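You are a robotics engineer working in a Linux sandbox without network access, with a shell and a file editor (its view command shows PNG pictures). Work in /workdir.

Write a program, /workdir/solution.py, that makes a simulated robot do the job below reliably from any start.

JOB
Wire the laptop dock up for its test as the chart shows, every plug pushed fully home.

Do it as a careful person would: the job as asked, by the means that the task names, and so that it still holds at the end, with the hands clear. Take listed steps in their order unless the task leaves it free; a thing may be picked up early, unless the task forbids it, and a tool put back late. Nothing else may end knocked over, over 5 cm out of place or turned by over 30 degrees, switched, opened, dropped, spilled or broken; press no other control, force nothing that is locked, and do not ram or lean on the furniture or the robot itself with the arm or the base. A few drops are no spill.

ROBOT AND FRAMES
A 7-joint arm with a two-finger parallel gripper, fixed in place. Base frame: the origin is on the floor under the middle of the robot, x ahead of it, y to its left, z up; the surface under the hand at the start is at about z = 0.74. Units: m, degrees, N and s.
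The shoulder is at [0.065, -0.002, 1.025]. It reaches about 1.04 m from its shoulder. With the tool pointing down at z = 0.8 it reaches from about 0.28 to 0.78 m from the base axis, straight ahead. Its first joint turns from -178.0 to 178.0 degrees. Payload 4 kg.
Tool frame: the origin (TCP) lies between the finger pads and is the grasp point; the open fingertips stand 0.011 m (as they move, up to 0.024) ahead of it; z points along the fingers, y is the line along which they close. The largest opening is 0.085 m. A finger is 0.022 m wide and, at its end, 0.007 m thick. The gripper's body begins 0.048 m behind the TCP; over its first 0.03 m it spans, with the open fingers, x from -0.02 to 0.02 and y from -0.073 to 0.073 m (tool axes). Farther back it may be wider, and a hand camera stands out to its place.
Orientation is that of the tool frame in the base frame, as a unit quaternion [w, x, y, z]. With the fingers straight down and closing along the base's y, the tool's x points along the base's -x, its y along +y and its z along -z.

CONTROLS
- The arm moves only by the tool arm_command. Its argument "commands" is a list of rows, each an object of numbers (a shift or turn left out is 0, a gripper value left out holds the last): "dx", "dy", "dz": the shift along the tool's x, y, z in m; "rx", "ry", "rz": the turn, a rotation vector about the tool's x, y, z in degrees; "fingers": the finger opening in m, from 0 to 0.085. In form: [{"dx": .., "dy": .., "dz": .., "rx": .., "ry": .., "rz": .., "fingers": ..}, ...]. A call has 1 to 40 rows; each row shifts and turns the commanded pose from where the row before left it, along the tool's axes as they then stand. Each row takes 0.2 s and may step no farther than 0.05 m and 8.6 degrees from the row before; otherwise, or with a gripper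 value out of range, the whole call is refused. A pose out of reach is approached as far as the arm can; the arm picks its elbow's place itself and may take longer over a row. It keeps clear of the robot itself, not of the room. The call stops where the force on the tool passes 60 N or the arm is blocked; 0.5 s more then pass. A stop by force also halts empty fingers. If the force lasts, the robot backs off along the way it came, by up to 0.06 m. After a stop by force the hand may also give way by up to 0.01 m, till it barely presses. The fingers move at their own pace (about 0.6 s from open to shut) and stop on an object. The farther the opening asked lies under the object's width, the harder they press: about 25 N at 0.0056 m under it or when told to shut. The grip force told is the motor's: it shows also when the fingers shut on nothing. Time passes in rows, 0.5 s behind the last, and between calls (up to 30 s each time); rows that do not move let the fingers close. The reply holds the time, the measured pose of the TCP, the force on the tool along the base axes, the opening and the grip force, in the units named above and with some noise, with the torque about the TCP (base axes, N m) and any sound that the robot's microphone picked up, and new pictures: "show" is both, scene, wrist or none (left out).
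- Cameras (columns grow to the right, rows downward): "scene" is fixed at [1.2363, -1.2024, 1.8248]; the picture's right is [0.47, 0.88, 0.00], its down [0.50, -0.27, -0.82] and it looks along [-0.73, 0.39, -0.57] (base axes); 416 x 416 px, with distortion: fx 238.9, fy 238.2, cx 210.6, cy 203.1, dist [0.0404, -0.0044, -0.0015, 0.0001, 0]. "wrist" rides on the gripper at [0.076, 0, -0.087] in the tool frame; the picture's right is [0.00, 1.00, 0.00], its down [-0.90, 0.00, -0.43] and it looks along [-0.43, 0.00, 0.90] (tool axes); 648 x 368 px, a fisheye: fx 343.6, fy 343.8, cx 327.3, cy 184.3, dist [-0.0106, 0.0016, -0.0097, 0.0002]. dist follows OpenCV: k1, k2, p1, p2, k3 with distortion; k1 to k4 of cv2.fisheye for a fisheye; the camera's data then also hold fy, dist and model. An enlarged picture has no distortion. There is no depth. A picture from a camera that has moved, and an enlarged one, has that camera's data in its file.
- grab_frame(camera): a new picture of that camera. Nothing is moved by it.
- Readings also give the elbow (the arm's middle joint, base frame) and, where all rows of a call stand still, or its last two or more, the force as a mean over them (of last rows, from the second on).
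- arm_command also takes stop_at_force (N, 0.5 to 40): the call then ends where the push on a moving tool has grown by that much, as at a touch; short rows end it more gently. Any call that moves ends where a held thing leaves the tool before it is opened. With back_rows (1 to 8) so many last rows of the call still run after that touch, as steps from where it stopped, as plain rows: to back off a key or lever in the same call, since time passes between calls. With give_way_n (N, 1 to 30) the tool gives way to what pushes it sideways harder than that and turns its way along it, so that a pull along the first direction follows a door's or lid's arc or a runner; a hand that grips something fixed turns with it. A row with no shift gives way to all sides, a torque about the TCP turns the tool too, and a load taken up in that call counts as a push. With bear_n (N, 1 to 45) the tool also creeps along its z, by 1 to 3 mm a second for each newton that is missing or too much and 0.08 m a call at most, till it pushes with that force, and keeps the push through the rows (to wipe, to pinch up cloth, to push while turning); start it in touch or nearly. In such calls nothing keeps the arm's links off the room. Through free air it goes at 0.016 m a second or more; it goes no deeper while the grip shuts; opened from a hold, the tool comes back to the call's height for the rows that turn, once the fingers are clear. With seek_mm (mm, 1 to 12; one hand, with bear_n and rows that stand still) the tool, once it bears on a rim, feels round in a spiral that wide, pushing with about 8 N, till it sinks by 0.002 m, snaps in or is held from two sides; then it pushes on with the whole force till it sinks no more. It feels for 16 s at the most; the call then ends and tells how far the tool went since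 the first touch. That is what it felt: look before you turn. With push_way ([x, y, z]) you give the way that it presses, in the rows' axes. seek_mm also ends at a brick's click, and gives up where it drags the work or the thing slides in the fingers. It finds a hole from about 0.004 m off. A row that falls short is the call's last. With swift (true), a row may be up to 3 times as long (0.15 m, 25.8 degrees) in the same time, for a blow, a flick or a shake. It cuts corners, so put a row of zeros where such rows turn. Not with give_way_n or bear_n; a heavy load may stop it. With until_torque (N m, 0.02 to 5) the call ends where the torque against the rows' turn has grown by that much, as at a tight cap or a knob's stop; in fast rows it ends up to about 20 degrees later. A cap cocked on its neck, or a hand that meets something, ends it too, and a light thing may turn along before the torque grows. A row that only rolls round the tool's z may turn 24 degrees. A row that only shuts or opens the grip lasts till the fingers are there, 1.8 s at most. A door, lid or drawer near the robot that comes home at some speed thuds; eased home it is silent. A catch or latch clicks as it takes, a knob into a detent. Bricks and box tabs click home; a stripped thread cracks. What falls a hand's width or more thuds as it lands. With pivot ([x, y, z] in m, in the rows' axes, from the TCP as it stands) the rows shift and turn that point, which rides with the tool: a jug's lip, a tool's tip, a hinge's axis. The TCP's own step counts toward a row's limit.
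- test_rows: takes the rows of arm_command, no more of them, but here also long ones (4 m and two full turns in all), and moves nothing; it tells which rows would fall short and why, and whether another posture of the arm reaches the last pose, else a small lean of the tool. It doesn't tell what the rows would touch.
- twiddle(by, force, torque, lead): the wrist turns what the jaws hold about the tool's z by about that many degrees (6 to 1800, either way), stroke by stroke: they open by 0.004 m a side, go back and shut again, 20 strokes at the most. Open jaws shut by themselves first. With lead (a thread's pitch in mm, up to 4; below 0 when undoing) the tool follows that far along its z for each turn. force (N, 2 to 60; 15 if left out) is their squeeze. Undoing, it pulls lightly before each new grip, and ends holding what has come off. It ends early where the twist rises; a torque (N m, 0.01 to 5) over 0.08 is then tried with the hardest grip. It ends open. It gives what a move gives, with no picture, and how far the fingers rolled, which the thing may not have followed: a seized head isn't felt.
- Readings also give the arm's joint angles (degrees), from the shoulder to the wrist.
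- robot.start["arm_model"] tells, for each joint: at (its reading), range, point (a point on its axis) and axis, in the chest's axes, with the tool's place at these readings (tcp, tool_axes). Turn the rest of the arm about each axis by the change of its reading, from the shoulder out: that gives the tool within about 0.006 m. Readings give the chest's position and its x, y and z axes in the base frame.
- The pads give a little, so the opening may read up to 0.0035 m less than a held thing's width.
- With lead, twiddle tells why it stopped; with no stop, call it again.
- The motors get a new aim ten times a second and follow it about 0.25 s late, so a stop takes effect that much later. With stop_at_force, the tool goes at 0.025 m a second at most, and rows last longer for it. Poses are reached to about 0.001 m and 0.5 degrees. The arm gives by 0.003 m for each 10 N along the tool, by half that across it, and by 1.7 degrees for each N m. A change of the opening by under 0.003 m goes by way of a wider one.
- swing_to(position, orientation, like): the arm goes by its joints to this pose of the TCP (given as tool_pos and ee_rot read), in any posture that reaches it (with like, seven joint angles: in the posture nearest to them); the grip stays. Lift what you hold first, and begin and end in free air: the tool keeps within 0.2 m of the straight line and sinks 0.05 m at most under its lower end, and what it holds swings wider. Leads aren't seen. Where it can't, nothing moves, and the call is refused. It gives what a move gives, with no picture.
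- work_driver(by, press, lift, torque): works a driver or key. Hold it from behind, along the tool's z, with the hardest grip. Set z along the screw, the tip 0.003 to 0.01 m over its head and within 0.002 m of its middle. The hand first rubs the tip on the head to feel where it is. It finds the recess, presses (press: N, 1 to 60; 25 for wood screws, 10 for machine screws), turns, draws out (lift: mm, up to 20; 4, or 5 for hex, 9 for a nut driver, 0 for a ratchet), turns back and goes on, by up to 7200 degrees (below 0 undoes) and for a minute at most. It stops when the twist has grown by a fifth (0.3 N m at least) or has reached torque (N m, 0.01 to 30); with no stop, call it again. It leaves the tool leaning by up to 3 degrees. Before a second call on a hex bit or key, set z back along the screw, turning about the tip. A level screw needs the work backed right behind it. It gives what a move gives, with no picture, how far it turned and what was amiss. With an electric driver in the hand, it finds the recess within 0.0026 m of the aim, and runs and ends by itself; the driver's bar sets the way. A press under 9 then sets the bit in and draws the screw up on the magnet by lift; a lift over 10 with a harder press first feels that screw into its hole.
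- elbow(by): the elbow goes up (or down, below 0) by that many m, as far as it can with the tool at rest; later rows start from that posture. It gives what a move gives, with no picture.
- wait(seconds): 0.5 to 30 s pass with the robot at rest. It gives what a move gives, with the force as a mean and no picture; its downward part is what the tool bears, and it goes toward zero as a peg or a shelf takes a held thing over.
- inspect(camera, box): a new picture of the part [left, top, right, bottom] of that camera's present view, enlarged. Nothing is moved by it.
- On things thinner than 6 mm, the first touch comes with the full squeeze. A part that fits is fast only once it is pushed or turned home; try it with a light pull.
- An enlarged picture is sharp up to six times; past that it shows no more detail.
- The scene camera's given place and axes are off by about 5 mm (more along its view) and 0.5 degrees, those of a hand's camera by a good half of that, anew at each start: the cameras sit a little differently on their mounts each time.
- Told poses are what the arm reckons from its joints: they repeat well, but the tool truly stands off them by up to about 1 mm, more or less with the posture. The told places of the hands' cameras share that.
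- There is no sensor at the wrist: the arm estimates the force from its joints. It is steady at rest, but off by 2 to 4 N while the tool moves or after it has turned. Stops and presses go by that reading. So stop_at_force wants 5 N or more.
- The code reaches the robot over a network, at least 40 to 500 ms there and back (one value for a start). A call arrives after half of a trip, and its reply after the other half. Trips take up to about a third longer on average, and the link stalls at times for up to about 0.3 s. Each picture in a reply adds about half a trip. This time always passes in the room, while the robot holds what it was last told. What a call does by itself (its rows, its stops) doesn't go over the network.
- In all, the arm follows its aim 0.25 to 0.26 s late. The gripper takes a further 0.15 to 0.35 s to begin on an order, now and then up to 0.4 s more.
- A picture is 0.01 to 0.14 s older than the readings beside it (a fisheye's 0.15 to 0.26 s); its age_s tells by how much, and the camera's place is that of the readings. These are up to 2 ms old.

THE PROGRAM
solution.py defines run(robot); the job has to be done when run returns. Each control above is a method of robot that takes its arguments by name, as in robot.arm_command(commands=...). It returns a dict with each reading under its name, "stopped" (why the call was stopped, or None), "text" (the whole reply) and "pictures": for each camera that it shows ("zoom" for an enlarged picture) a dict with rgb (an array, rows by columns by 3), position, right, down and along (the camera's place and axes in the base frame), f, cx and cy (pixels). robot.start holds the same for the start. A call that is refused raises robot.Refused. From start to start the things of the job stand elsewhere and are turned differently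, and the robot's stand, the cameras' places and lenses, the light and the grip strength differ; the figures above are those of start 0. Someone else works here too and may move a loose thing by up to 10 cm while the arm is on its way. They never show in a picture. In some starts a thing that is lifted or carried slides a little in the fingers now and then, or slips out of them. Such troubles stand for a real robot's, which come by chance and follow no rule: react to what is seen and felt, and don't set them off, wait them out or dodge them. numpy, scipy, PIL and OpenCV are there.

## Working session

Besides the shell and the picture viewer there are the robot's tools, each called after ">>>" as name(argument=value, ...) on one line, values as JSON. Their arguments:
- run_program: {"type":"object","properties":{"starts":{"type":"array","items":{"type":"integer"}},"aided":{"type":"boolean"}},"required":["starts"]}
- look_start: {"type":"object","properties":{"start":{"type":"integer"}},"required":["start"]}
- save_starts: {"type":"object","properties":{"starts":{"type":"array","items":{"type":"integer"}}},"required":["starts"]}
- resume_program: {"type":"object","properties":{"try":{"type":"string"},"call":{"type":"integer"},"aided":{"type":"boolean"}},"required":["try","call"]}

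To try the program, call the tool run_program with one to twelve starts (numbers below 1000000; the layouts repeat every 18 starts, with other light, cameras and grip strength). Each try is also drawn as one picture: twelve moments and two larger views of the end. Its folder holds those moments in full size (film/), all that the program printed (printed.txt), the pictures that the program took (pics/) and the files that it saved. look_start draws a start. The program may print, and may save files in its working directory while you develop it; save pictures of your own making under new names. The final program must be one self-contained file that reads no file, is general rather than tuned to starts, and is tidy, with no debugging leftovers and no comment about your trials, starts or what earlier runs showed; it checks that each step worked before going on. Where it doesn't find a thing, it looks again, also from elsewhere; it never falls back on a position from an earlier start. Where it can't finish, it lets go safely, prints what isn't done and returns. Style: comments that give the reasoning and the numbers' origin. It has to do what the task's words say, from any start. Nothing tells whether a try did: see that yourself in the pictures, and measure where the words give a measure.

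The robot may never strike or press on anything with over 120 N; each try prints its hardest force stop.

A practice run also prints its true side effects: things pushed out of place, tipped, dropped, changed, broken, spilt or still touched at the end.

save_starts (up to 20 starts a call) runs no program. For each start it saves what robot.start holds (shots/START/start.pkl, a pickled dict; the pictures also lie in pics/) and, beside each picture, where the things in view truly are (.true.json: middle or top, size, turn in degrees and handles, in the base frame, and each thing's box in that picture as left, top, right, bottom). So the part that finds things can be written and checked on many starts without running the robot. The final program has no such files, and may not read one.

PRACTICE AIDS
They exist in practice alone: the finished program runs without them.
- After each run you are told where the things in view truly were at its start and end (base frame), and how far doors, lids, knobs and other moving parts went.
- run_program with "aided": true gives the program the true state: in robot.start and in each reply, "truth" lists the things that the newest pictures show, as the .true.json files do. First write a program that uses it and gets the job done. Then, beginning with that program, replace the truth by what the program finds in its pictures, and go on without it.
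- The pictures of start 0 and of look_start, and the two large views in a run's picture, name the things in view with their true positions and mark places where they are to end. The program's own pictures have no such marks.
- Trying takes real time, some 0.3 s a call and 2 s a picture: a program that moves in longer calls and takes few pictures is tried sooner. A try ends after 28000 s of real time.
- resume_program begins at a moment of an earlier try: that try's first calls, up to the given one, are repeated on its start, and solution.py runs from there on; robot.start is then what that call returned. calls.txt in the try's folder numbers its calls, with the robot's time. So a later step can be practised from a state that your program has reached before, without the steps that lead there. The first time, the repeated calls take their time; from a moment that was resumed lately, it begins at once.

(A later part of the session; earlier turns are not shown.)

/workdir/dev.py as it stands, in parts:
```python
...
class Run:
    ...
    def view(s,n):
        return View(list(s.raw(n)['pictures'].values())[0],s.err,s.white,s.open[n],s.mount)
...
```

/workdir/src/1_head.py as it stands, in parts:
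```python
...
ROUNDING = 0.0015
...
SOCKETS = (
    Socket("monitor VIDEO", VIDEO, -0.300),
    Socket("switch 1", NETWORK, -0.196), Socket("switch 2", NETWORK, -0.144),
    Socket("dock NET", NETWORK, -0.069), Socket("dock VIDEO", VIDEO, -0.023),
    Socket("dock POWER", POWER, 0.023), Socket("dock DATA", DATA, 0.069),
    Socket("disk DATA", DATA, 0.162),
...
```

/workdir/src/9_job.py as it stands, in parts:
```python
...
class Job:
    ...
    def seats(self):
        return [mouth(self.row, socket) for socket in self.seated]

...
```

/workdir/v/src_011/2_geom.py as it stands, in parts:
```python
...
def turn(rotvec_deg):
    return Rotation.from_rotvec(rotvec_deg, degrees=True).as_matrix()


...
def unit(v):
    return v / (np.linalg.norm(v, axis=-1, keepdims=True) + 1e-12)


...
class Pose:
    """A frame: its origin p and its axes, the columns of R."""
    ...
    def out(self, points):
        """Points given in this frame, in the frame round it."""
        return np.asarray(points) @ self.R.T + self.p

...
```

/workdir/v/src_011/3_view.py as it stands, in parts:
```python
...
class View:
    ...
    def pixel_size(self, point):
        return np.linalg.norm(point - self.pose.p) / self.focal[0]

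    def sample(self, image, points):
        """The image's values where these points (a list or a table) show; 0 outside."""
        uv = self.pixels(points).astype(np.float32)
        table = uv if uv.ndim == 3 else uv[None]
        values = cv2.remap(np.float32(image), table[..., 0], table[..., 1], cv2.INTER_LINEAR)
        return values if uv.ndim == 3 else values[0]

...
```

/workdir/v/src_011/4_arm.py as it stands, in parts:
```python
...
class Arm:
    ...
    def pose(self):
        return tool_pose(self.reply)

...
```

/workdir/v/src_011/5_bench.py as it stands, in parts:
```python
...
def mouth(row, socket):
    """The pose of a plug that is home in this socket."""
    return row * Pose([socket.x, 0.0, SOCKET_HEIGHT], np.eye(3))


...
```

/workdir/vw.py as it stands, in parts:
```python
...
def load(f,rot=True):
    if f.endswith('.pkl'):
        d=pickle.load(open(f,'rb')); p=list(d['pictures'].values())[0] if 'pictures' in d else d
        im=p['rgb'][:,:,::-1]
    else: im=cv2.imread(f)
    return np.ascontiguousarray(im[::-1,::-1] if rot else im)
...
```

```bash
cd /workdir && cat src/7_survey.py src/8_grips.py; cat dev.py dev_tail.py build.sh
```

```text
# ---------------------------------------------------------------- the workplace

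class Bench:
    """Where the devices are, and safe travel over them."""

    def __init__(self, arm):
        self.arm, self.row = arm, None

    @property
    def heading(self):
        return heading_of(self.row.R[:, 1])

    def clearance(self, pose, opening):
        """The hand's distance from the devices and the chart."""
        points = self.row.into(pose.out(hand_points(opening)))
        return min(box_distance(points, box).min() for box in FIXTURES)

    def off_the_mat(self, pose, opening):
        """The pose, lifted if need be so that the hand stays just over the bench."""
        lowest = self.row.into(pose.out(hand_points(opening)))[:, 2].min()
        return pose.shifted(max(0.0, 0.0015 - lowest) * UP)

    def raised(self, pose, height, setback):
        """The pose, at least so high over the bench and so far in front of the devices."""
        x, y, z = self.row.into(pose.p)
        return Pose(self.row.out([x, min(y, -setback), max(z, height)]), pose.R)

    def route(self, goal):
        """A way with the fingertips above the devices and in front of the monitor's screen."""
        return [self.raised(self.arm.aim, 0.135, 0.0), self.raised(self.arm.aim, 0.135, 0.05),
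                self.raised(goal, 0.135, 0.05), self.raised(goal, 0.135, 0.0)]

    def swing_place(self, pose):
        """A swing may stray by 0.2 m and sink by 0.05 m, so it is made high up and well back."""
        return self.raised(pose, 0.26, 0.12)

    def direct(self, *poses):
        """Whether the present posture leads to these poses, and up again from the last."""
        return self.arm.can_follow([*self.route(poses[0]), *poses, self.swing_place(poses[-1])])

    def go(self, *poses, fingers=None):
        """Take the empty hand to the first pose, in a posture that suits the others too."""
        arm, goal, way = self.arm, poses[0], self.route(poses[0])
        if not self.direct(*poses):
            arm.withdraw(way[0], self.swing_place(arm.aim))
            arm.swing(self.swing_place(goal), *way[3:], *poses, self.swing_place(poses[-1]))
            way = way[3:]
        arm.move(*way, goal, fingers=fingers, rest=1)

    def go_look(self, point, distance, skews, leans, back=0.0):
        """Aim the camera at a point from one of these directions, if possible without a swing."""
        poses = [self.arm.looking_at(point, self.heading + skew, lean, distance, back)
                 for lean, skew in product(leans, skews)]
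        poses = [pose for pose in poses if self.clearance(pose, OPEN) > 0.015]
        pose = next(chain(filter(self.direct, poses[:len(skews)]), filter(self.reachable, poses)), None)
        if pose is None:
            raise Trouble("the camera cannot be brought to where it should look from")
        self.go(pose, fingers=OPEN)

    def look_down(self, point, distance):
        self.go_look(point, distance, (0, 20, -20), (-8, 0, 8, 16), back=10)

    def reachable(self, *poses):
        way = [self.swing_place(poses[0]), *poses, self.swing_place(poses[-1])]
        return any(room > 5 for room, _ in self.arm.kinematics.postures(way))

    def find(self):
        """Look round from high up till the row of devices is found and measured."""
        arm = self.arm
        shoulder = arm.kinematics.shoulder
        first = heading_of(arm.pose.p - shoulder)
        # Farther left than 75 degrees the mast is in the way, but the wide lens sees there too.
        bearings = sorted(range(-135, 76, 30), key=lambda b: abs(b - first))
        teal, orange, tried = [], [], []
        while bearings:
            bearing = bearings.pop(0)
            high = shoulder * [1, 1, 0] + 0.38 * level(bearing) + (BENCH_Z + 0.37) * UP
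            try:
                arm.withdraw(at_least(arm.aim, BENCH_Z + 0.26))
                arm.swing(Pose(high, tool_axes(bearing, 15)))
                view = arm.look()
                teal += boxes_of_colour(view, "teal")
                orange += boxes_of_colour(view, "orange")
                # The chart's drawings of the two boxes seem to lie farther off than the boxes.
                for guess in sorted(row_guesses(teal, orange), key=lambda g: np.hypot(*g.p[:2])):
                    if np.hypot(*guess.p[:2]) < 0.85 and all(guess.gap(t)[0] > 0.01 for t in tried):
                        tried.append(guess)
                        if self.measure(guess):
                            return
                        break
            except Trouble as trouble:
                print(f"While looking for the devices: {trouble}.")
            if teal or orange:  # look next where the middle of the row would be
                seen = [(p, -20) for p in teal] + [(p, 25) for p in orange]
                place, aside = min(seen, key=lambda s: np.linalg.norm(s[0] - shoulder))
                bearings.sort(key=lambda b: abs(b - heading_of(place - shoulder) - aside))
        raise Trouble("the dock and its devices were not found")

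    def measure(self, guess):
        """Fix the row's frame, the camera's mount and its colour cast, from a rough frame."""
        arm, self.row = self.arm, guess
        self.go_look(guess.out([0, 0, SOCKET_HEIGHT]), 0.29, (0,), (32, 24, 16))
        view = arm.look()
        row = match_row(view, guess)
        if row is None:
            return False
        self.row = row
        mat = view.sample(view.rgb, row.out(grid([[-0.25, -0.12, 0], [0.25, -0.04, 0]], 0.005)))
        grey = np.median(mat, 0) * arm.white
        arm.white = grey / grey.mean()
        # Views from different sides and heights tell the mount's error from the row's place.
        sightings = []
        for x, skews, leans in ((0.0, (0,), (42, 34, 26, 18)), (0.0, (0,), (0, 8)),
                                (0.19, (35, 20, 0), (24, 32)), (0.0, (35, 20), (24, 16)),
                                (0.0, (-35, -20), (24, 16)), (-0.19, (-25, -10, 0), (24, 16))):
            target = self.row.out([x, 0, SOCKET_HEIGHT])
            self.go_look(target, 0.24, skews, leans, back=3)
            view = arm.zoom(target, 0.13)
            pixels = {socket: find_socket(view, mouth(self.row, socket), socket.kind, 0.010)
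                      for socket in SOCKETS if abs(socket.x - x) < 0.13}
            found = {socket: pixel for socket, pixel in pixels.items() if pixel is not None}
            if found:
                sightings.append((view, found))
                self.row, arm.mount_error, misfit = calibrate(self.row, sightings)
        dbg("ROW", self.row.p, self.heading, arm.mount_error.p, rotvec(arm.mount_error.R), arm.white)
        return sum(len(found) for _, found in sightings) >= 12 and misfit < 0.0004

    def wanted_sockets(self):
        """Read the chart, which stands behind the dock."""
        for x, distance, lean in ((0.0, 0.42, 50), (-0.04, 0.46, 44), (0.04, 0.46, 56)):
            middle = self.row.out([x, 0.18, 0.21])
            self.go_look(middle, distance, (0,), (lean, lean - 10, lean - 20), back=8)
            wanted = read_chart(self.arm.zoom(middle, 0.3), self.row)
            wanted = wanted or read_chart(self.arm.look(), self.row)
            if wanted:
                return wanted
        raise Trouble("the chart could not be read")


# ---------------------------------------------------------------- choosing a grip

Plug = namedtuple("Plug", "kind pose")
# The tool's pose and the fingers' opening; the plug's width and its pose in the tool once the
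# pads have squared it; by how much it lies rolled from that; a cost, in mm of things in the way.
Grip = namedtuple("Grip", "tool opening width hold askew cost")


def roll_in_hand(hold):
    """A held plug's roll about its own axis; at 0 its label faces the palm."""
    return np.degrees(np.arctan2(-hold.R[1, 2], -hold.R[1, 0]))


def breadth(kind, hold):
    """The room that a plug takes between the fingers."""
    return np.ptp(hold.out(grid(body_box(kind), 1))[:, 1])


def rolled(pose, angle):
    return pose * Pose(np.zeros(3), turn([0.0, angle, 0.0]))


def backed(tool, distance):
    """The tool drawn back along its fingers, the way that it comes and goes."""
    return tool.shifted(-distance * tool.R[:, 2])


def plug_points(plug, lead_length):
    """Points on a plug and on the straight start of its lead, and how firm each is."""
    body = grid(body_box(plug.kind), 0.006)
    behind = np.arange(0.0, BOOT_LENGTH + lead_length, 0.004)
    tail = np.outer(plug.kind.body + behind, [0.0, -1.0, 0.0])
    firmness = np.r_[np.ones(len(body)), np.interp(behind, [BOOT_LENGTH, 0.03, 0.08], [1, 0.3, 0.1])]
    return plug.pose.out(np.vstack([body, tail])), firmness


def crowding(tool, opening, obstacles):
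    """How many mm the worst of these points stands in the hand's way, with 2 mm to spare."""
    worst = 0.0
    boxes = np.array(finger_boxes(opening))[:, :, None]
    for points, firmness in obstacles:
        local = tool.into(points)
        depth = np.minimum(local - boxes[:, 0], boxes[:, 1] - local).min(2).max(0) + 0.002
        worst = max(worst, 1000 * (depth * firmness).max())
    return worst


def grips(plug, bench, obstacles, shallow=False):
    """Ways to take a plug by its sides that keep the hand off the devices, best first.

    A lean of 12 degrees gives room and leaves much pad on the plug; a hand that leans
    back is only good for turning a plug round. The fingers end 5 mm behind the body's
    front, or farther back where that is crowded. They reach nearly to the plug's
    underside; a shallow grip leaves room under them for a stray lead. Where the hand has
    no room to turn as far as the plug lies turned, the closing pads turn the plug instead.
    """
    kind, pose = plug
    roll = np.degrees(np.arctan2(-pose.R[2, 0], pose.R[2, 2]))
    quarters = round(roll / 90)
    askew = roll - 90 * quarters
    width, height = (kind.height, kind.width) if quarters % 2 else (kind.width, kind.height)
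    reach = height / 2 - (0.005 if shallow else 0.0015)
    leans = ((12, 0), (20, 0.5), (28, 1.5), (4, -0.5 if shallow else 2), (-10, 4))
    found = []
    for most in (0, 20, 35):
        straighten = turn(np.clip(wrap(bench.heading - heading_of(pose.R[:, 1])), -most, most) * UP)
        for (lean, dislike), back in product(leans, (0.0, 0.005, 0.011)):
            R, between = tool_axes(90, lean), pose.out([0.0, -0.0165 - back, 0.0])
            past_axis = (reach - 0.011 * abs(R[2, 0])) / -R[2, 2]  # the lower corner is 11 mm aside
            R = rolled(pose, -roll).R @ R
            along = bench.off_the_mat(Pose(between + (past_axis - fingertip(width)) * R[:, 2], R), width)
            tool = Pose(between + straighten @ (along.p - between), straighten @ R)
            across = breadth(kind, tool.inverse() * pose)
            crowded, opening = min((crowding(tool, across + 2 * gap, obstacles) + tight, across + 2 * gap)
                                   for gap, tight in ((0.0045, 0.0), (0.0025, 0.5)))
            if bench.clearance(tool, opening) > 0.002:
                hold = along.inverse() * rolled(pose, -askew)
                found.append(Grip(tool, opening, width, hold, askew,
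                                  dislike + 130 * back + crowded + most / 5))
        if any(grip.cost < 4 for grip in found):
            break
    return sorted(found, key=lambda grip: grip.cost)


def leads_beside(view, plug):
    """At which places along a plug's y other leads cross the strips where the fingers come down.

    At a lead's edge the log brightness steps by over 1 in a mm, at a shadow's by 0.3 at most.
    """
    frame = upright(plug.pose.p, heading_of(plug.pose.R[:, 1]))
    half, _, top = np.abs(frame.into(plug.pose.out(grid(body_box(plug.kind), 1)))).max(0)
    strip = grid([[half + 0.003, -0.08, top], [half + 0.011, 0.04, top]], 0.0005)
    strips = np.vstack([strip, strip * [-1, 1, 1]])
    steps = view.sample(view.sharpness * view.unhidden, frame.out(strips))
    return strips[steps * 0.001 / view.pixel_size(frame.p) > 0.65, 1]


def way_round_leads(plug, grip, leads, bench, obstacles):
    """The tool's poses for coming down and for lifting; with no lead near, both are the grip's.

    The fingers come down at the nearest free place along the plug, and push the lead off
    as they slide to the grip. A plug is drawn back from under a lead before it is lifted.
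    """
    def slid(by):
        return grip.tool.shifted(by * level(heading_of(plug.pose.R[:, 1])))

    def roomy(by):
        return (bench.clearance(slid(by), grip.opening) > 0.002
                and crowding(slid(by), grip.opening, obstacles) < 2)

    pads = plug.pose.into(grip.tool.out([0.0, 0.0, fingertip(grip.width)]))[1]
    free = [by for by in 0.004 * np.arange(-12, 10) if (np.abs(leads - pads - by) > 0.015).all()]
    down = min((by for by in free if not by or roomy(by)), key=abs, default=0.0)
    over = leads[(leads > pads + down) & (leads < plug.kind.tip - 2 * LEAD_RADIUS)]
    out = max(-0.05, over.min() - plug.kind.tip - 0.01) if len(over) else 0.0
    dbg("leads", np.unique(np.round(leads * 500)) * 2, down, out, roomy(out))
    return slid(down), slid(out if roomy(out) else 0.0)


import glob,re,pickle,sys,vw
for _f in sorted(glob.glob('/workdir/src/[1-9]_*.py')): exec(compile(open(_f).read(),_f,'exec'))
np.set_printoptions(precision=4,suppress=True,linewidth=200)
QUIET=[False]
def dbg(*a):
    if not QUIET[0]: print(*[round(float(x),4) if isinstance(x,(float,np.floating)) else x for x in a])
class Run:
    def __init__(s,d):
        s.d=d; s.log=open(d+'/log.txt').read().split('\n')
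        s.start=pickle.load(open(d+'/c000.pkl','rb'))
        s.mount=tool_pose(s.start).inverse()*camera_pose(s.start['pictures']['wrist'])
        l=[x for x in s.log if ' ROW ' in x][-1]; s.ncal=int(re.match(r'# \[(\d+)',l)[1])
        v=np.array(re.findall(r'-?\d+\.?\d*',l.split('ROW')[1]),float)
        s.row=upright(v[:3],v[3]); s.err=Pose(v[4:7],turn(v[7:10])); s.white=v[10:13]
        s.pics=[int(f[-7:-4]) for f in sorted(glob.glob(d+'/c[0-9][0-9][0-9].pkl'))][1:]
        s.open={}; w=0.085
        for l in s.log:
            m=re.match(r'(\d+) ',l)
            if m:
                g=re.search(r'gripper_width: ([-\d.]+)',l)
                if g: w=float(g[1])
                s.open[int(m[1])]=w
    def raw(s,n): return pickle.load(open(f'{s.d}/c{n:03d}.pkl','rb'))
    def view(s,n):
        return View(list(s.raw(n)['pictures'].values())[0],s.err,s.white,s.open[n],s.mount)
def bgr(v): return np.uint8(np.clip(v.rgb,0,255))[:,:,::-1].copy()
def up(im): return np.ascontiguousarray(im[::-1,::-1])
def draw(im,v,kind,pose,col=(0,255,0)):
    P,N,L=outline(kind,pose.into(v.pose.p))
    for uv in v.pixels(pose.out(P)): cv2.circle(im,tuple(np.int32(np.round(uv*16))),16,col,-1,cv2.LINE_AA,4)
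    return im
def euler(pose):
    f,r=pose.R[:,1],pose.R[:,0]
    return np.array([heading_of(f),np.degrees(np.arcsin(f[2])),np.degrees(np.arctan2(-r[2],pose.R[2,2]))]).round(2)
def whole_middle(kind,pose): return pose.out([0,(kind.tip-kind.body-0.009)/2,0])
KN={k.colour:k for k in KINDS}
def events(r,key):
    return [(int(re.match(r'# \[(\d+)',l)[1]),l.split('] ',1)[1]) for l in r.log if re.match(r'# \[\d+\] '+key,l)]
def nums(s): return np.array(re.findall(r'-?\d+\.?\d*',s),float)
def true_pose(r,n,kind,near):
    T=[t for t in r.raw(n)['truth'] if t['name'].startswith(kind.colour) and 'plug' in t['name']]
    if not T: return None
    t=min(T,key=lambda t:np.linalg.norm(t['centre']-near))
    p=upright(t['centre'],t['yaw']+90); return p*Pose([0,-(kind.tip-kind.body-0.009)/2,0],np.eye(3))
def draw2(im,v,kind,pose):
    P,N,L=outline(kind,pose.into(v.pose.p)); o=edge_offsets(v,kind.colour,pose.out(P),N@pose.R.T,0.0006)
    tol=0.00025+0.7*v.pixel_size(pose.p)
    for uv,e in zip(v.pixels(pose.out(P)),o): cv2.circle(im,tuple(np.int32(np.round(uv*16))),28,(255,0,255) if np.isnan(e) else (0,255,0) if abs(e)<tol else (255,255,0),-1,cv2.LINE_AA,4)
    return im


# ======== development recorder (not part of the final program)
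import pickle as _pickle, traceback as _tb, time as _time
class _Rec:
    def __init__(self, robot):
        self._r = robot; self.start = robot.start; self.Refused = robot.Refused; self.n = 0
        self.log = open("log.txt", "w")
        _pickle.dump(robot.start, open("c000.pkl", "wb"))
    def __getattr__(self, name):
        def call(**k):
            try:
                r = getattr(self._r, name)(**k)
            except self.Refused as e:
                self.log.write(f"-- {name} REFUSED {e}\n"); raise
            self.n += 1
            if r.get("pictures"):
                _pickle.dump(r, open(f"c{self.n:03d}.pkl", "wb"))
            opt = {a: b for a, b in k.items() if a not in ("commands", "like", "orientation", "position")}
            t = "; ".join(l for l in r["text"].split("\n") if not l.startswith(("chest", "elbow")))
            self.log.write(f"{self.n} {name} rows={len(k.get('commands', []))} {opt} :: {t}\n"); self.log.flush()
            return r
        return call
_run = run
_REC = [None]
def dbg(*a):
    with np.printoptions(precision=4, suppress=True, linewidth=200):
        s = " ".join(str(round(float(x), 4)) if isinstance(x, (float, np.floating)) else str(x) for x in a)
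    if _REC[0] is None: print(s); return
    _REC[0].log.write(f"# [{_REC[0].n}] " + s + "\n"); _REC[0].log.flush()
def run(robot):
    _REC[0] = _Rec(robot); t0 = _time.time()
    try:
        _run(_REC[0])
    finally:
        dbg("real seconds", _time.time() - t0, "cpu", _time.process_time())
#!/bin/bash
# build.sh [extra.py]: development build with the recorder
cd /workdir; cat src/[1-9]_*.py "$@" dev_tail.py > solution.py; python3 -m py_compile solution.py
```

```bash
cd /workdir && cat t24.py t25.py t26.py pv.py sub.py; ls runs | tr '\n' ' '; nproc; df -h . | tail -1
```

```text
from dev import *
from multiprocessing import Pool
def f(d):
    out={}
    try: r=Run(d)
    except Exception: return d,out
    for n,l in events(r,'seat'):
        s=next(s for s in SOCKETS if l.startswith('seat '+s.name))
        if nums(l)[-2]<0.4: continue
        v=r.view(n); t=mouth(r.row,s)
        ft=best_fit(v,s.kind,[t.shifted(-o*t.R[:,1]) for o in (0,.005,.01)],(1,5,0.5,2,2,2))
        out.setdefault(s.name,[]).append([n,*(t.into(ft.pose.p)*1000),*rotvec(t.R.T@ft.pose.R),ft.body,ft.label])
    return d,out
R=Pool(2).map(f,sorted(glob.glob('runs/009*')+glob.glob('runs/010*')+glob.glob('runs/011*')+glob.glob('runs/018*')))
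pickle.dump(R,open('v/seats.pkl','wb'))
import pickle,numpy as np
np.set_printoptions(precision=2,suppress=True,linewidth=200)
R=pickle.load(open('v/seats.pkl','rb')); D=[];A=[]
for d,o in R:
    for s,L in o.items():
        L=np.array(L); A.append(L[0,1:])
        if len(L)>1:
            x=L[-1]-L[-2]; D.append(x[1:])
            if x[2]<-0.6 or abs(L[-1,4])>2 or abs(L[-1,6])>1.3: print(d,s,L[-2],L[-1])
D=np.array(D);A=np.array(A)
print(len(D)); print(np.percentile(D,[0,1,5,50,95,99,100],axis=0)); print(np.percentile(A,[0,1,5,50,95,99,100],axis=0))
from dev import *
ims=[]
for d,n in (('009_start4',315),('009_start4',373),('009_start4',381),('018_start2',309),('018_start1',305),('018_start1',326),('018_start11',300),('018_start0',291)):
    r=Run('runs/'+d); im=up(bgr(r.view(n))); im=im[60:435,140:515]; im=np.uint8(255*(im/255.)**0.6); cv2.putText(im,f'{d} {n}',(3,14),0,0.5,(0,255,255),1); ims.append(im)
cv2.imwrite('v/a.png',vw.grid(ims,4))
from dev import *
r=Run(glob.glob('runs/'+sys.argv[1])[0]); cols=int(sys.argv[2]); ims=[]; W=1500//cols
for n in map(int,sys.argv[3:]):
    n=max(p for p in r.pics if p<=n)
    im=up(bgr(r.view(n))); im=cv2.resize(im,(W,W*im.shape[0]//im.shape[1]),interpolation=cv2.INTER_AREA); cv2.putText(im,str(n),(3,14),0,0.5,(0,255,255),1); ims.append(im)
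cv2.imwrite('v/a.png',vw.grid(ims,cols))
def sub(f,a,b):
    f='/workdir/src/'+f if not f.startswith('/') else f
    s=open(f).read(); assert s.count(a)==1,(f,s.count(a),a); open(f,'w').write(s.replace(a,b))
002_start1 003_start0 004_start0 005_start0 005_start1 005_start2 005_start3 005_start4 005_start5 005_start6 005_start7 005_start8 006_start0 007_start11 007_start12 007_start14 007_start17 007_start18 007_start19 007_start9 008_start0 008_start17 008_start18 008_start9 009_start1 009_start10 009_start11 009_start12 009_start13 009_start2 009_start3 009_start4 009_start5 009_start6 009_start7 009_start8 010_start15 010_start16 010_start21 010_start22 010_start23 010_start25 010_start28 010_start29 010_start30 010_start32 010_start35 010_start36 011_start15 011_start16 011_start21 011_start22 011_start23 011_start25 011_start28 011_start29 011_start30 011_start32 011_start35 011_start36 012_start28 013_start28 014_start28 015_start28 016_start21 017_start28 018_start0 018_start1 018_start11 018_start13 018_start2 018_start3 018_start4 018_start5 018_start6 018_start7 018_start8 018_start9 2
/dev/vda        252G  7.5G   74G  10% /
```

```bash
cd /workdir && python3 t25.py; ls runs/018_start11 | head -30; tail -c 3000 runs/018_start11/printed.txt
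```

```text
runs/009_start1 dock POWER [202.    -0.63   1.98  -0.18  -0.42   0.15   0.07   1.     1.  ] [217.    -0.68   0.23  -0.14  -0.27  -0.     0.21   1.     1.  ]
runs/009_start10 dock NET [53.    0.8   0.8  -0.11 -0.14  0.09  0.17  1.    1.  ] [246.     0.37   0.18  -0.13  -0.15   0.03   0.21   1.     1.  ]
runs/009_start10 dock DATA [95.    1.08  0.82 -0.19 -0.41  0.22  0.09  0.99  1.  ] [252.     0.8   -0.    -0.23  -0.51   0.14   0.12   0.99   1.  ]
runs/009_start11 disk DATA [175.    -0.08   1.48  -0.2   -0.32   0.01  -0.04   1.     1.  ] [223.     0.2    0.87  -0.2   -0.34   0.1   -0.04   1.     1.  ]
runs/009_start4 dock VIDEO [366.    -0.14   0.56   0.04   0.09  -0.43  -0.16   0.86   1.  ] [379.    -0.49  -0.3    0.03   0.25  -0.31  -0.11   0.87   1.  ]
runs/009_start4 monitor VIDEO [315.     0.58  -0.85   0.03  -0.14  -0.3    7.18   0.84   1.  ] [373.     0.31  -0.99   0.     0.21  -0.51   6.71   0.94   1.  ]
runs/009_start4 dock POWER [323.    -0.33  -0.35  -0.05  -0.1   -0.58   0.04   0.87   1.  ] [381.     0.25  -0.51   0.     0.04   1.    -2.69   0.7    1.  ]
runs/009_start6 switch 2 [94.   -0.61  1.08  0.06  0.56 -0.16  0.06  0.98  1.  ] [262.    -0.57   0.39  -0.09   0.02  -0.2    0.1    1.     1.  ]
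runs/009_start7 dock VIDEO [92.   -0.3   0.79  0.1   0.45  0.02  0.01  0.95  1.  ] [212.     0.17  -0.05   0.12   0.79   0.2    0.02   0.98   1.  ]
runs/009_start7 dock DATA [161.    -0.42   0.76  -0.27  -0.57  -0.04   0.02   0.99   1.  ] [218.     0.72   0.11  -0.18  -0.35   0.18  -0.01   0.99   1.  ]
runs/010_start16 disk DATA [66.   -0.59  0.73 -0.22 -0.43  0.01 -0.09  0.97  1.  ] [207.    -0.25  -0.26  -0.23  -0.54   0.04  -0.17   0.96   1.  ]
runs/010_start16 dock POWER [150.    -0.75   0.64   0.03   0.12  -0.07   0.06   0.96   1.  ] [203.    -0.08  -0.     0.02   0.17   0.01   0.02   0.93   1.  ]
runs/011_start35 monitor VIDEO [165.    -0.23   1.82   0.12   0.42  -0.15  -0.08   0.9    1.  ] [312.    -0.2    1.09   0.19   0.85  -0.33  -0.14   0.93   1.  ]
runs/011_start35 supply 19 V [268.    -0.42   0.86   0.04   0.25  -0.21   0.11   0.95   1.  ] [331.    -0.09   0.11   0.03   0.26  -0.01   0.1    0.97   1.  ]
runs/018_start0 monitor VIDEO [291.    -0.03   2.12   0.17   0.92  -0.02   0.11   0.89   1.  ] [346.    -0.01   1.13   0.13   0.82  -0.16   0.04   0.9    1.  ]
runs/018_start1 supply 19 V [305.     0.6    3.94  -0.19  -0.62  -0.05   0.02   1.     1.  ] [385.    -1.01   2.5   -0.25  -0.59  -0.35  -0.25   0.92   1.  ]
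runs/018_start1 disk DATA [326.     0.28   3.61   0.04   0.11   0.29  -0.17   0.99   1.  ] [383.    -0.68   1.89  -0.07  -0.06   0.07   0.02   1.     1.  ]
runs/018_start11 dock DATA [148.     0.14   0.51  -0.28  -0.56   0.06   0.03   1.     1.  ] [300.    -0.46  -1.9   -0.01   0.04  -0.01  -3.26   0.73   1.  ]
runs/018_start13 disk DATA [267.     0.04   1.76  -0.13  -0.22   0.55   0.04   0.97   1.  ] [356.     0.04   0.7   -0.22  -0.58   0.71   0.06   0.93   1.  ]
runs/018_start13 supply 19 V [314.    -0.48   1.12  -0.11  -0.22  -0.01  -0.04   0.98   1.  ] [363.    -0.4    0.34  -0.18  -0.45  -0.23  -0.22   0.95   1.  ]
runs/018_start2 switch 2 [101.    -0.39   0.92  -0.     0.29  -0.31   0.01   1.     1.  ] [309.     0.3   -0.19  -0.13  -0.26  -0.49   3.15   0.96   1.  ]
runs/018_start2 dock VIDEO [305.    -0.86   1.68   0.14   0.72  -0.38   0.07   1.     1.  ] [313.    -0.42   0.44   0.24   1.15  -0.14   0.13   1.     1.  ]
runs/018_start7 disk DATA [188.    -0.64   1.18  -0.13  -0.17  -0.14  -0.01   0.98   1.  ] [316.    -0.24   0.53  -0.18  -0.33  -0.65  -0.09   1.     1.  ]
runs/018_start8 switch 2 [164.     0.14   1.54   0.05   0.39   1.08   0.08   0.85   1.  ] [319.    -0.08   0.68  -0.03   0.22   0.21   0.04   1.     1.  ]
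runs/018_start9 dock DATA [202.     0.16   0.96  -0.26  -0.57  -0.    -0.07   1.     1.  ] [360.     0.18   0.36  -0.26  -0.56   0.06  -0.01   1.     1.  ]
356
[[-1.61 -2.41 -0.34 -1.35 -1.22 -3.29 -0.42 -0.21]
 [-1.09 -1.33 -0.24 -0.92 -0.81 -0.36 -0.3   0.  ]
 [-0.47 -0.65 -0.12 -0.44 -0.3  -0.14 -0.08  0.  ]
 [-0.   -0.03  0.    0.   -0.01 -0.    0.    0.  ]
 [ 0.46  0.42  0.1   0.38  0.18  0.11  0.05  0.  ]
 [ 0.75  3.24  0.2   0.66  0.54  0.25  0.1   0.  ]
 [ 1.13  6.02  0.27  0.8   1.58  3.14  0.15  0.  ]]
[[ -1.36 -10.99  -0.33  -0.92  -1.36  -7.12   0.42   0.5 ]
 [ -1.05  -5.35  -0.31  -0.71  -1.11  -0.34   0.82   1.  ]
 [ -0.75  -0.05  -0.28  -0.63  -0.56  -0.2    0.87   1.  ]
 [ -0.15   0.61  -0.04   0.04  -0.03   0.     0.99   1.  ]
 [  0.56   1.53   0.2    0.96   0.53   0.19   1.     1.  ]
 [  1.19   2.03   0.23   1.12   0.91   0.29   1.     1.  ]
 [  2.89   3.94   0.27   1.28   2.7    0.99   1.     1.  ]]
c000.pkl
c002.pkl
c007.pkl
c010.pkl
c014.pkl
c016.pkl
c018.pkl
c020.pkl
c022.pkl
c024.pkl
c026.pkl
c028.pkl
c030.pkl
c032.pkl
c044.pkl
c046.pkl
c048.pkl
c050.pkl
c057.pkl
c065.pkl
c067.pkl
c069.pkl
c071.pkl
c078.pkl
c086.pkl
c088.pkl
c090.pkl
c092.pkl
c106.pkl
c108.pkl
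[fault] dock DATA ('lift',)
dock DATA: the plug has slipped out of the fingers.
[fault] monitor VIDEO ('throw', 0.047, -0.03, -55, 7)
monitor VIDEO: the plug has slipped out of the fingers.
[fault] disk DATA ('throw', -0.043, 0.018, 9, 46)
disk DATA: the plug has slipped out of the fingers.
[fault] supply 19 V ('throw', 0.057, 0.0, 65, 41)
supply 19 V: the plug has slipped out of the fingers.
[fault] dock POWER ('throw', 0.016, 0.041, -17, -7)
dock POWER: the plug has slipped out of the fingers.
All eight plugs are home.
```

```bash
cd /workdir && cat > t27.py <<'EOF'
from dev import *
from multiprocessing import Pool
def rim(v,kind,pose):
    # strip just ahead of the body's top front edge
    xs=np.linspace(-0.3,0.3,13)*kind.hole[0]; ys=np.arange(-0.001,0.0045,0.0001)
    x,y=np.meshgrid(xs,ys)
    P=pose.out(np.stack([x,y,0*x+kind.height/2-ROUNDING],-1))
    s=v.sample(v.sharpness,P)*0.001/v.pixel_size(pose.p)
    return np.median(s,1)
def f(a):
    d,o=a; out=[]
    try: r=Run(d)
    except Exception: return out
    for name,L in o.items():
        s=next(s for s in SOCKETS if s.name==name); t=mouth(r.row,s)
        for e in L:
            n=int(e[0]); pose=t*Pose(np.array(e[1:4])/1000,turn(e[4:7])); v=r.view(n)
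            out.append((d,name,e,rim(v,s.kind,pose),np.degrees(np.arccos(unit(v.pose.p-pose.p)[2]))))
    return out
R=pickle.load(open('v/seats.pkl','rb'))
X=sum(Pool(2).map(f,R),[]); pickle.dump(X,open('v/rims.pkl','wb'))
EOF
time python3 t27.py; cat > t28.py <<'EOF'
import pickle,numpy as np
np.set_printoptions(precision=2,suppress=True,linewidth=220)
X=pickle.load(open('v/rims.pkl','rb')); ys=np.arange(-0.001,0.0045,0.0001)*1000
print(len(X),np.percentile([x[4] for x in X],[0,5,50,95,100]))
for lo in (0.8,1.0,1.2):
    m=np.array([x[3][(ys>=lo-1e-6)&(ys<3.5)].max() for x in X]); print(lo,np.percentile(m,[50,75,90,95,98,99]))
m=np.array([x[3][(ys>=1.0-1e-6)&(ys<3.5)].max() for x in X])
for i in np.argsort(-m)[:50]:
    x=X[i]; k=(ys>=1.0-1e-6)&(ys<3.5); print(x[0][5:],x[1],int(x[2][0]),round(m[i],2),'at',round(ys[k][x[3][k].argmax()],1),'y',round(x[2][2],1),'yaw',round(x[2][6],1),round(x[4]))
EOF
python3 t28.py
```

```text
738 [16.93 18.46 19.49 26.93 34.57]
0.8 [0.69 0.83 0.97 1.25 1.92 2.16]
1.0 [0.45 0.61 0.79 1.07 1.82 1.96]
1.2 [0.29 0.41 0.66 0.95 1.82 1.96]
018_start5 switch 2 353 2.25 at 3.4 y 0.5 yaw 0.1 18
010_start35 switch 2 72 2.24 at 3.4 y 0.5 yaw -0.0 18
011_start21 switch 2 107 2.19 at 3.4 y -0.3 yaw 0.1 19
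009_start8 switch 2 221 2.18 at 3.4 y 0.4 yaw -0.0 18
010_start22 switch 2 197 2.14 at 3.4 y 0.8 yaw -0.1 19
011_start35 switch 2 124 2.09 at 3.4 y 1.1 yaw 0.0 18
018_start8 switch 2 164 2.07 at 3.2 y 1.5 yaw 0.1 18
010_start16 switch 2 197 1.97 at 3.4 y 0.8 yaw -0.1 18
010_start32 switch 2 199 1.96 at 3.3 y 0.6 yaw -0.2 19
009_start6 switch 2 94 1.93 at 3.4 y 1.1 yaw 0.1 18
010_start21 switch 2 61 1.93 at 3.4 y 0.5 yaw 0.1 19
018_start5 switch 2 387 1.91 at 3.4 y 0.8 yaw 0.1 18
011_start15 switch 2 256 1.9 at 3.4 y 0.7 yaw 0.0 18
010_start35 switch 2 199 1.88 at 3.4 y 0.5 yaw 0.1 18
010_start15 switch 2 192 1.88 at 3.4 y 0.5 yaw -0.1 18
010_start21 switch 2 183 1.8 at 3.4 y 0.6 yaw 0.0 19
009_start8 switch 2 78 1.78 at 3.4 y 0.2 yaw 0.0 18
010_start16 switch 2 108 1.75 at 3.4 y 0.9 yaw -0.0 18
011_start35 switch 2 314 1.73 at 3.4 y 1.3 yaw 0.0 19
010_start15 switch 2 66 1.73 at 3.4 y 0.5 yaw -0.1 18
018_start8 switch 2 319 1.67 at 3.4 y 0.7 yaw 0.0 18
018_start0 switch 2 209 1.66 at 3.4 y 1.1 yaw 0.2 19
018_start9 switch 2 352 1.61 at 3.4 y 0.5 yaw 0.1 19
018_start3 supply 19 V 203 1.57 at 1.0 y -8.9 yaw 0.6 18
009_start5 switch 2 200 1.54 at 3.4 y 0.3 yaw 0.0 19
011_start15 switch 2 85 1.54 at 3.4 y 0.7 yaw 0.0 19
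009_start5 switch 2 68 1.39 at 3.4 y 0.2 yaw 0.0 19
018_start9 switch 2 181 1.32 at 3.4 y 0.4 yaw 0.0 19
010_start32 switch 2 129 1.3 at 3.4 y 0.4 yaw -0.1 19
010_start30 switch 2 192 1.25 at 3.4 y 0.8 yaw -0.1 19
011_start32 switch 2 60 1.25 at 3.4 y 0.4 yaw -0.2 19
009_start7 switch 2 71 1.25 at 3.4 y 0.8 yaw -0.1 19
011_start21 dock POWER 366 1.21 at 1.0 y -9.9 yaw 0.9 17
011_start21 dock POWER 354 1.13 at 1.0 y -10.1 yaw 1.0 17
011_start21 dock POWER 333 1.12 at 1.0 y -10.1 yaw 1.0 17
010_start30 switch 2 66 1.08 at 3.4 y 0.9 yaw -0.1 19
009_start12 switch 2 71 1.08 at 3.4 y 0.9 yaw -0.1 19
018_start13 dock POWER 244 1.07 at 1.0 y -11.0 yaw 0.0 17
010_start22 switch 2 64 1.07 at 3.4 y 0.9 yaw -0.0 19
009_start5 dock NET 47 1.06 at 3.4 y 0.2 yaw -0.1 18
009_start13 switch 2 71 1.03 at 3.4 y 0.4 yaw 0.2 19
009_start12 switch 2 197 1.01 at 3.4 y 0.9 yaw -0.0 19
010_start29 dock DATA 44 0.96 at 1.0 y -0.6 yaw 0.0 20
011_start32 supply 19 V 279 0.96 at 1.0 y 0.4 yaw -0.1 28
009_start8 dock NET 223 0.94 at 3.4 y 0.6 yaw -0.1 18
018_start1 disk DATA 326 0.94 at 1.0 y 3.6 yaw -0.2 22
009_start8 dock NET 57 0.93 at 3.4 y 0.7 yaw -0.1 18
018_start8 supply 19 V 331 0.91 at 1.1 y 0.2 yaw -0.1 34
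018_start5 dock NET 389 0.91 at 3.4 y 0.7 yaw -0.1 18
018_start7 switch 2 306 0.9 at 3.4 y 1.0 yaw 0.1 19
real	0m19.859s
user	0m37.845s
sys	0m0.564s
```

```bash
cd /workdir && cat > t28.py <<'EOF'
import pickle,numpy as np
np.set_printoptions(precision=1,suppress=True,linewidth=250)
X=pickle.load(open('v/rims.pkl','rb')); ys=np.arange(-0.001,0.0045,0.0001)*1000
k=(ys>=1.3-1e-6)&(ys<2.2)
m=np.array([x[3][k].max() for x in X]); print(np.percentile(m,[50,75,90,95,98,99])*100)
for i in np.argsort(-m)[:32]:
    x=X[i]; print(x[0][5:].ljust(12),x[1].ljust(14),int(x[2][0]),round(m[i],2),'y',round(x[2][2],1),'yaw',round(x[2][6],1),round(x[4]),x[3][10:44:2])
print()
for i,x in enumerate(X):
    if abs(x[2][6])>1.3 or x[2][2]<-1: print(x[0][5:].ljust(12),x[1].ljust(14),int(x[2][0]),round(m[i],2),'y',round(x[2][2],1),'yaw',round(x[2][6],1),round(x[4]),x[3][10:44:2])
EOF
python3 t28.py
```

```text
[16.1 23.5 32.9 42.5 55.1 59.2]
018_start11  dock DATA      300 0.83 y -1.9 yaw -3.3 19 [1.5 2.2 1.2 0.2 0.1 0.1 0.2 0.8 0.8 0.6 0.5 0.4 0.3 0.2 0.2 0.2 0.2]
018_start3   supply 19 V    203 0.76 y -8.9 yaw 0.6 18 [0.8 0.4 1.4 3.6 3.2 1.6 0.7 0.7 0.7 0.7 0.7 0.8 0.9 0.9 0.8 0.8 0.8]
018_start8   supply 19 V    331 0.73 y 0.2 yaw -0.1 34 [0.7 0.8 1.2 1.1 0.5 0.9 0.8 0.6 0.4 0.2 0.2 0.1 0.1 0.2 0.1 0.1 0.1]
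009_start4   monitor VIDEO  373 0.68 y -1.0 yaw 6.7 19 [1.7 1.1 0.3 0.5 0.6 0.6 0.7 0.6 0.3 0.2 0.2 0.2 0.2 0.2 0.2 0.1 0.1]
011_start21  dock POWER     333 0.64 y -10.1 yaw 1.0 17 [0.6 0.6 1.4 3.1 2.5 1.1 0.6 0.6 0.6 0.6 0.6 0.5 0.5 0.6 0.7 0.8 0.8]
009_start8   supply 19 V    238 0.62 y 0.4 yaw 0.0 35 [0.8 0.7 0.9 0.9 0.5 0.7 0.7 0.5 0.4 0.2 0.1 0.1 0.2 0.2 0.1 0.1 0.1]
010_start29  dock DATA      202 0.62 y -0.1 yaw 0.0 20 [0.6 0.6 0.4 0.7 0.9 0.9 0.7 0.5 0.2 0.1 0.1 0.1 0.1 0.1 0.1 0.1 0.1]
011_start21  dock POWER     366 0.59 y -9.9 yaw 0.9 17 [0.6 0.7 1.  2.5 2.5 1.2 0.6 0.6 0.6 0.6 0.6 0.6 0.6 0.7 0.6 0.6 0.6]
011_start21  dock POWER     354 0.59 y -10.1 yaw 1.0 17 [0.6 0.7 1.  2.6 2.5 1.1 0.5 0.5 0.6 0.6 0.6 0.6 0.7 0.7 0.7 0.6 0.6]
010_start29  dock DATA      44 0.59 y -0.6 yaw 0.0 20 [0.6 0.7 0.6 0.7 1.2 1.  0.7 0.5 0.3 0.2 0.1 0.1 0.1 0.1 0.1 0.1 0.1]
018_start13  dock POWER     244 0.58 y -11.0 yaw 0.0 17 [0.6 0.6 1.  1.8 1.9 1.1 0.6 0.5 0.6 0.6 0.6 0.6 0.5 0.6 0.6 0.6 0.5]
018_start1   supply 19 V    305 0.56 y 3.9 yaw 0.0 22 [0.3 0.3 0.3 0.6 0.8 0.8 0.6 0.4 0.2 0.1 0.1 0.1 0.1 0.1 0.1 0.1 0.1]
018_start1   disk DATA      326 0.55 y 3.6 yaw -0.2 22 [0.5 0.6 0.6 0.7 0.9 0.9 0.7 0.4 0.2 0.1 0.1 0.1 0.1 0.1 0.1 0.1 0.1]
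018_start0   supply 19 V    365 0.55 y -0.5 yaw -0.4 27 [0.9 1.3 0.8 0.6 0.9 0.7 0.6 0.5 0.4 0.2 0.1 0.1 0.1 0.2 0.1 0.1 0.1]
010_start25  supply 19 V    187 0.55 y 1.1 yaw -0.1 28 [0.5 0.5 0.7 0.5 0.8 0.8 0.7 0.5 0.3 0.3 0.2 0.2 0.2 0.2 0.2 0.2 0.2]
009_start8   disk DATA      236 0.55 y 0.5 yaw -0.1 27 [0.6 0.8 0.6 0.5 0.7 0.8 0.6 0.4 0.2 0.1 0.1 0.1 0.1 0.1 0.1 0.1 0.1]
018_start0   supply 19 V    265 0.55 y -0.3 yaw -0.3 27 [0.8 1.2 0.8 0.6 0.8 0.7 0.6 0.5 0.3 0.2 0.2 0.1 0.1 0.1 0.2 0.2 0.1]
009_start6   supply 19 V    279 0.53 y 0.6 yaw 0.1 27 [0.6 0.7 0.7 0.6 0.8 0.7 0.6 0.5 0.3 0.2 0.1 0.2 0.2 0.2 0.2 0.2 0.2]
011_start32  supply 19 V    279 0.53 y 0.4 yaw -0.1 28 [0.6 0.7 1.1 0.7 0.8 1.  0.7 0.4 0.3 0.2 0.1 0.1 0.1 0.1 0.1 0.1 0.1]
018_start7   supply 19 V    323 0.52 y 1.2 yaw -0.0 27 [0.6 0.9 0.8 0.5 0.8 0.8 0.6 0.4 0.3 0.2 0.2 0.2 0.2 0.2 0.2 0.2 0.2]
011_start16  dock POWER     135 0.5 y -0.4 yaw 0.1 19 [0.6 0.5 0.5 0.5 0.8 0.6 0.5 0.5 0.5 0.3 0.2 0.1 0.1 0.1 0.1 0.1 0. ]
009_start8   disk DATA      120 0.48 y 0.6 yaw -0.1 27 [0.6 0.9 0.8 0.7 0.7 0.7 0.6 0.4 0.2 0.1 0.1 0.1 0.1 0.1 0.1 0.1 0.1]
011_start16  dock POWER     287 0.47 y -0.7 yaw 0.1 19 [0.5 0.6 0.6 0.7 1.  0.6 0.5 0.5 0.4 0.3 0.2 0.1 0.1 0.1 0.1 0.1 0. ]
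009_start4   monitor VIDEO  315 0.47 y -0.8 yaw 7.2 19 [1.5 1.2 0.4 0.5 0.6 0.7 0.6 0.5 0.3 0.3 0.3 0.2 0.1 0.1 0.1 0.1 0.1]
009_start4   dock POWER     308 0.46 y -0.0 yaw 0.0 19 [0.8 0.9 0.8 0.5 1.  0.7 0.4 0.5 0.4 0.3 0.1 0.1 0.1 0.1 0.1 0.1 0.1]
018_start2   switch 2       309 0.46 y -0.2 yaw 3.1 19 [0.8 0.7 0.9 0.9 0.8 0.7 0.4 0.4 0.4 0.2 0.1 0.1 0.1 0.1 0.1 0.1 0.1]
009_start6   supply 19 V    251 0.45 y 0.5 yaw 0.0 27 [0.6 0.7 0.7 0.6 0.9 0.9 0.6 0.4 0.3 0.2 0.2 0.1 0.1 0.1 0.1 0.2 0.1]
011_start30  switch 2       337 0.45 y 0.2 yaw 0.4 18 [0.9 1.1 0.8 1.4 1.5 0.9 0.6 0.4 0.2 0.1 0.1 0.1 0.1 0.1 0.1 0.1 0.1]
009_start7   supply 19 V    199 0.45 y 0.0 yaw 0.2 27 [0.4 0.5 0.7 0.4 0.5 0.7 0.6 0.3 0.2 0.2 0.2 0.2 0.2 0.2 0.1 0.2 0.1]
018_start3   disk DATA      228 0.45 y 1.0 yaw 0.1 20 [0.5 0.6 0.6 0.7 0.8 0.8 0.6 0.3 0.2 0.1 0.1 0.1 0.1 0.  0.1 0.1 0.1]
010_start35  disk DATA      209 0.45 y 0.2 yaw 0.1 19 [0.4 0.5 0.6 0.9 1.  0.8 0.6 0.3 0.1 0.1 0.1 0.1 0.1 0.1 0.1 0.1 0.1]
011_start32  supply 19 V    165 0.45 y 0.9 yaw -0.1 28 [0.5 0.4 0.7 0.5 0.7 0.7 0.5 0.4 0.2 0.2 0.1 0.1 0.1 0.1 0.1 0.1 0.1]

009_start10  disk DATA      121 0.16 y -1.4 yaw -0.2 20 [0.8 0.9 1.  0.9 0.7 0.4 0.2 0.1 0.1 0.1 0.1 0.1 0.1 0.1 0.1 0.1 0. ]
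009_start10  disk DATA      259 0.11 y -1.6 yaw -0.2 20 [0.8 1.  0.9 0.7 0.5 0.3 0.1 0.1 0.1 0.1 0.1 0.1 0.1 0.1 0.1 0.1 0. ]
009_start10  disk DATA      270 0.1 y -1.5 yaw -0.2 20 [0.9 1.  0.8 0.6 0.4 0.2 0.1 0.1 0.1 0.1 0.1 0.  0.1 0.1 0.1 0.1 0.1]
009_start10  dock VIDEO     144 0.13 y -1.3 yaw 0.2 20 [0.8 1.1 0.9 0.5 0.3 0.2 0.1 0.1 0.1 0.1 0.1 0.1 0.1 0.1 0.1 0.1 0.1]
009_start10  dock POWER     194 0.18 y -1.5 yaw -0.0 20 [0.5 1.1 1.4 0.9 0.5 0.3 0.2 0.2 0.1 0.1 0.1 0.1 0.1 0.1 0.1 0.1 0.1]
009_start10  dock POWER     205 0.12 y -1.2 yaw -0.0 20 [1.  1.1 0.8 0.6 0.3 0.2 0.1 0.1 0.1 0.1 0.1 0.  0.1 0.1 0.1 0.1 0.1]
009_start10  supply 19 V    224 0.17 y -1.9 yaw -0.0 20 [0.5 0.7 0.9 0.8 0.6 0.3 0.2 0.2 0.2 0.2 0.2 0.1 0.1 0.1 0.1 0.1 0.1]
009_start10  supply 19 V    235 0.18 y -1.0 yaw -0.3 20 [0.5 0.8 1.  0.8 0.4 0.2 0.2 0.2 0.1 0.1 0.1 0.1 0.1 0.1 0.1 0.2 0.2]
009_start10  supply 19 V    272 0.2 y -1.3 yaw -0.3 20 [0.5 0.8 0.9 0.7 0.4 0.2 0.2 0.2 0.2 0.2 0.1 0.2 0.2 0.1 0.1 0.1 0.2]
009_start4   monitor VIDEO  315 0.47 y -0.8 yaw 7.2 19 [1.5 1.2 0.4 0.5 0.6 0.7 0.6 0.5 0.3 0.3 0.3 0.2 0.1 0.1 0.1 0.1 0.1]
009_start4   monitor VIDEO  373 0.68 y -1.0 yaw 6.7 19 [1.7 1.1 0.3 0.5 0.6 0.6 0.7 0.6 0.3 0.2 0.2 0.2 0.2 0.2 0.2 0.1 0.1]
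009_start4   dock POWER     381 0.38 y -0.5 yaw -2.7 19 [0.5 0.4 0.5 0.5 0.3 0.3 0.4 0.4 0.3 0.3 0.2 0.1 0.1 0.1 0.1 0.1 0.1]
011_start21  dock NET       76 0.05 y -4.8 yaw -0.0 18 [1.9 0.9 0.3 0.1 0.  0.  0.1 0.  0.  0.1 0.  0.1 0.1 0.  0.  0.  0. ]
011_start21  monitor VIDEO  175 0.21 y -5.7 yaw -0.0 18 [1.7 1.2 0.3 0.1 0.1 0.1 0.1 0.1 0.2 0.2 0.2 0.2 0.2 0.2 0.2 0.2 0.2]
011_start21  dock DATA      220 0.08 y -5.2 yaw -0.5 18 [1.2 1.8 1.1 0.2 0.1 0.1 0.1 0.1 0.1 0.1 0.1 0.1 0.1 0.1 0.1 0.1 0.1]
011_start21  supply 19 V    289 0.36 y -5.1 yaw -0.2 18 [1.6 0.6 0.3 0.3 0.3 0.3 0.3 0.3 0.3 0.3 0.2 0.3 0.3 0.3 0.3 0.3 0.3]
011_start21  dock POWER     333 0.64 y -10.1 yaw 1.0 17 [0.6 0.6 1.4 3.1 2.5 1.1 0.6 0.6 0.6 0.6 0.6 0.5 0.5 0.6 0.7 0.8 0.8]
011_start21  dock POWER     354 0.59 y -10.1 yaw 1.0 17 [0.6 0.7 1.  2.6 2.5 1.1 0.5 0.5 0.6 0.6 0.6 0.6 0.7 0.7 0.7 0.6 0.6]
011_start21  dock POWER     366 0.59 y -9.9 yaw 0.9 17 [0.6 0.7 1.  2.5 2.5 1.2 0.6 0.6 0.6 0.6 0.6 0.6 0.6 0.7 0.6 0.6 0.6]
018_start11  dock DATA      300 0.83 y -1.9 yaw -3.3 19 [1.5 2.2 1.2 0.2 0.1 0.1 0.2 0.8 0.8 0.6 0.5 0.4 0.3 0.2 0.2 0.2 0.2]
018_start13  dock POWER     244 0.58 y -11.0 yaw 0.0 17 [0.6 0.6 1.  1.8 1.9 1.1 0.6 0.5 0.6 0.6 0.6 0.6 0.5 0.6 0.6 0.6 0.5]
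018_start2   switch 2       309 0.46 y -0.2 yaw 3.1 19 [0.8 0.7 0.9 0.9 0.8 0.7 0.4 0.4 0.4 0.2 0.1 0.1 0.1 0.1 0.1 0.1 0.1]
018_start3   dock DATA      136 0.06 y -5.1 yaw -7.1 19 [1.1 1.6 1.1 0.3 0.1 0.  0.  0.  0.  0.1 0.1 0.1 0.1 0.1 0.1 0.  0. ]
018_start3   supply 19 V    203 0.76 y -8.9 yaw 0.6 18 [0.8 0.4 1.4 3.6 3.2 1.6 0.7 0.7 0.7 0.7 0.7 0.8 0.9 0.9 0.8 0.8 0.8]
```

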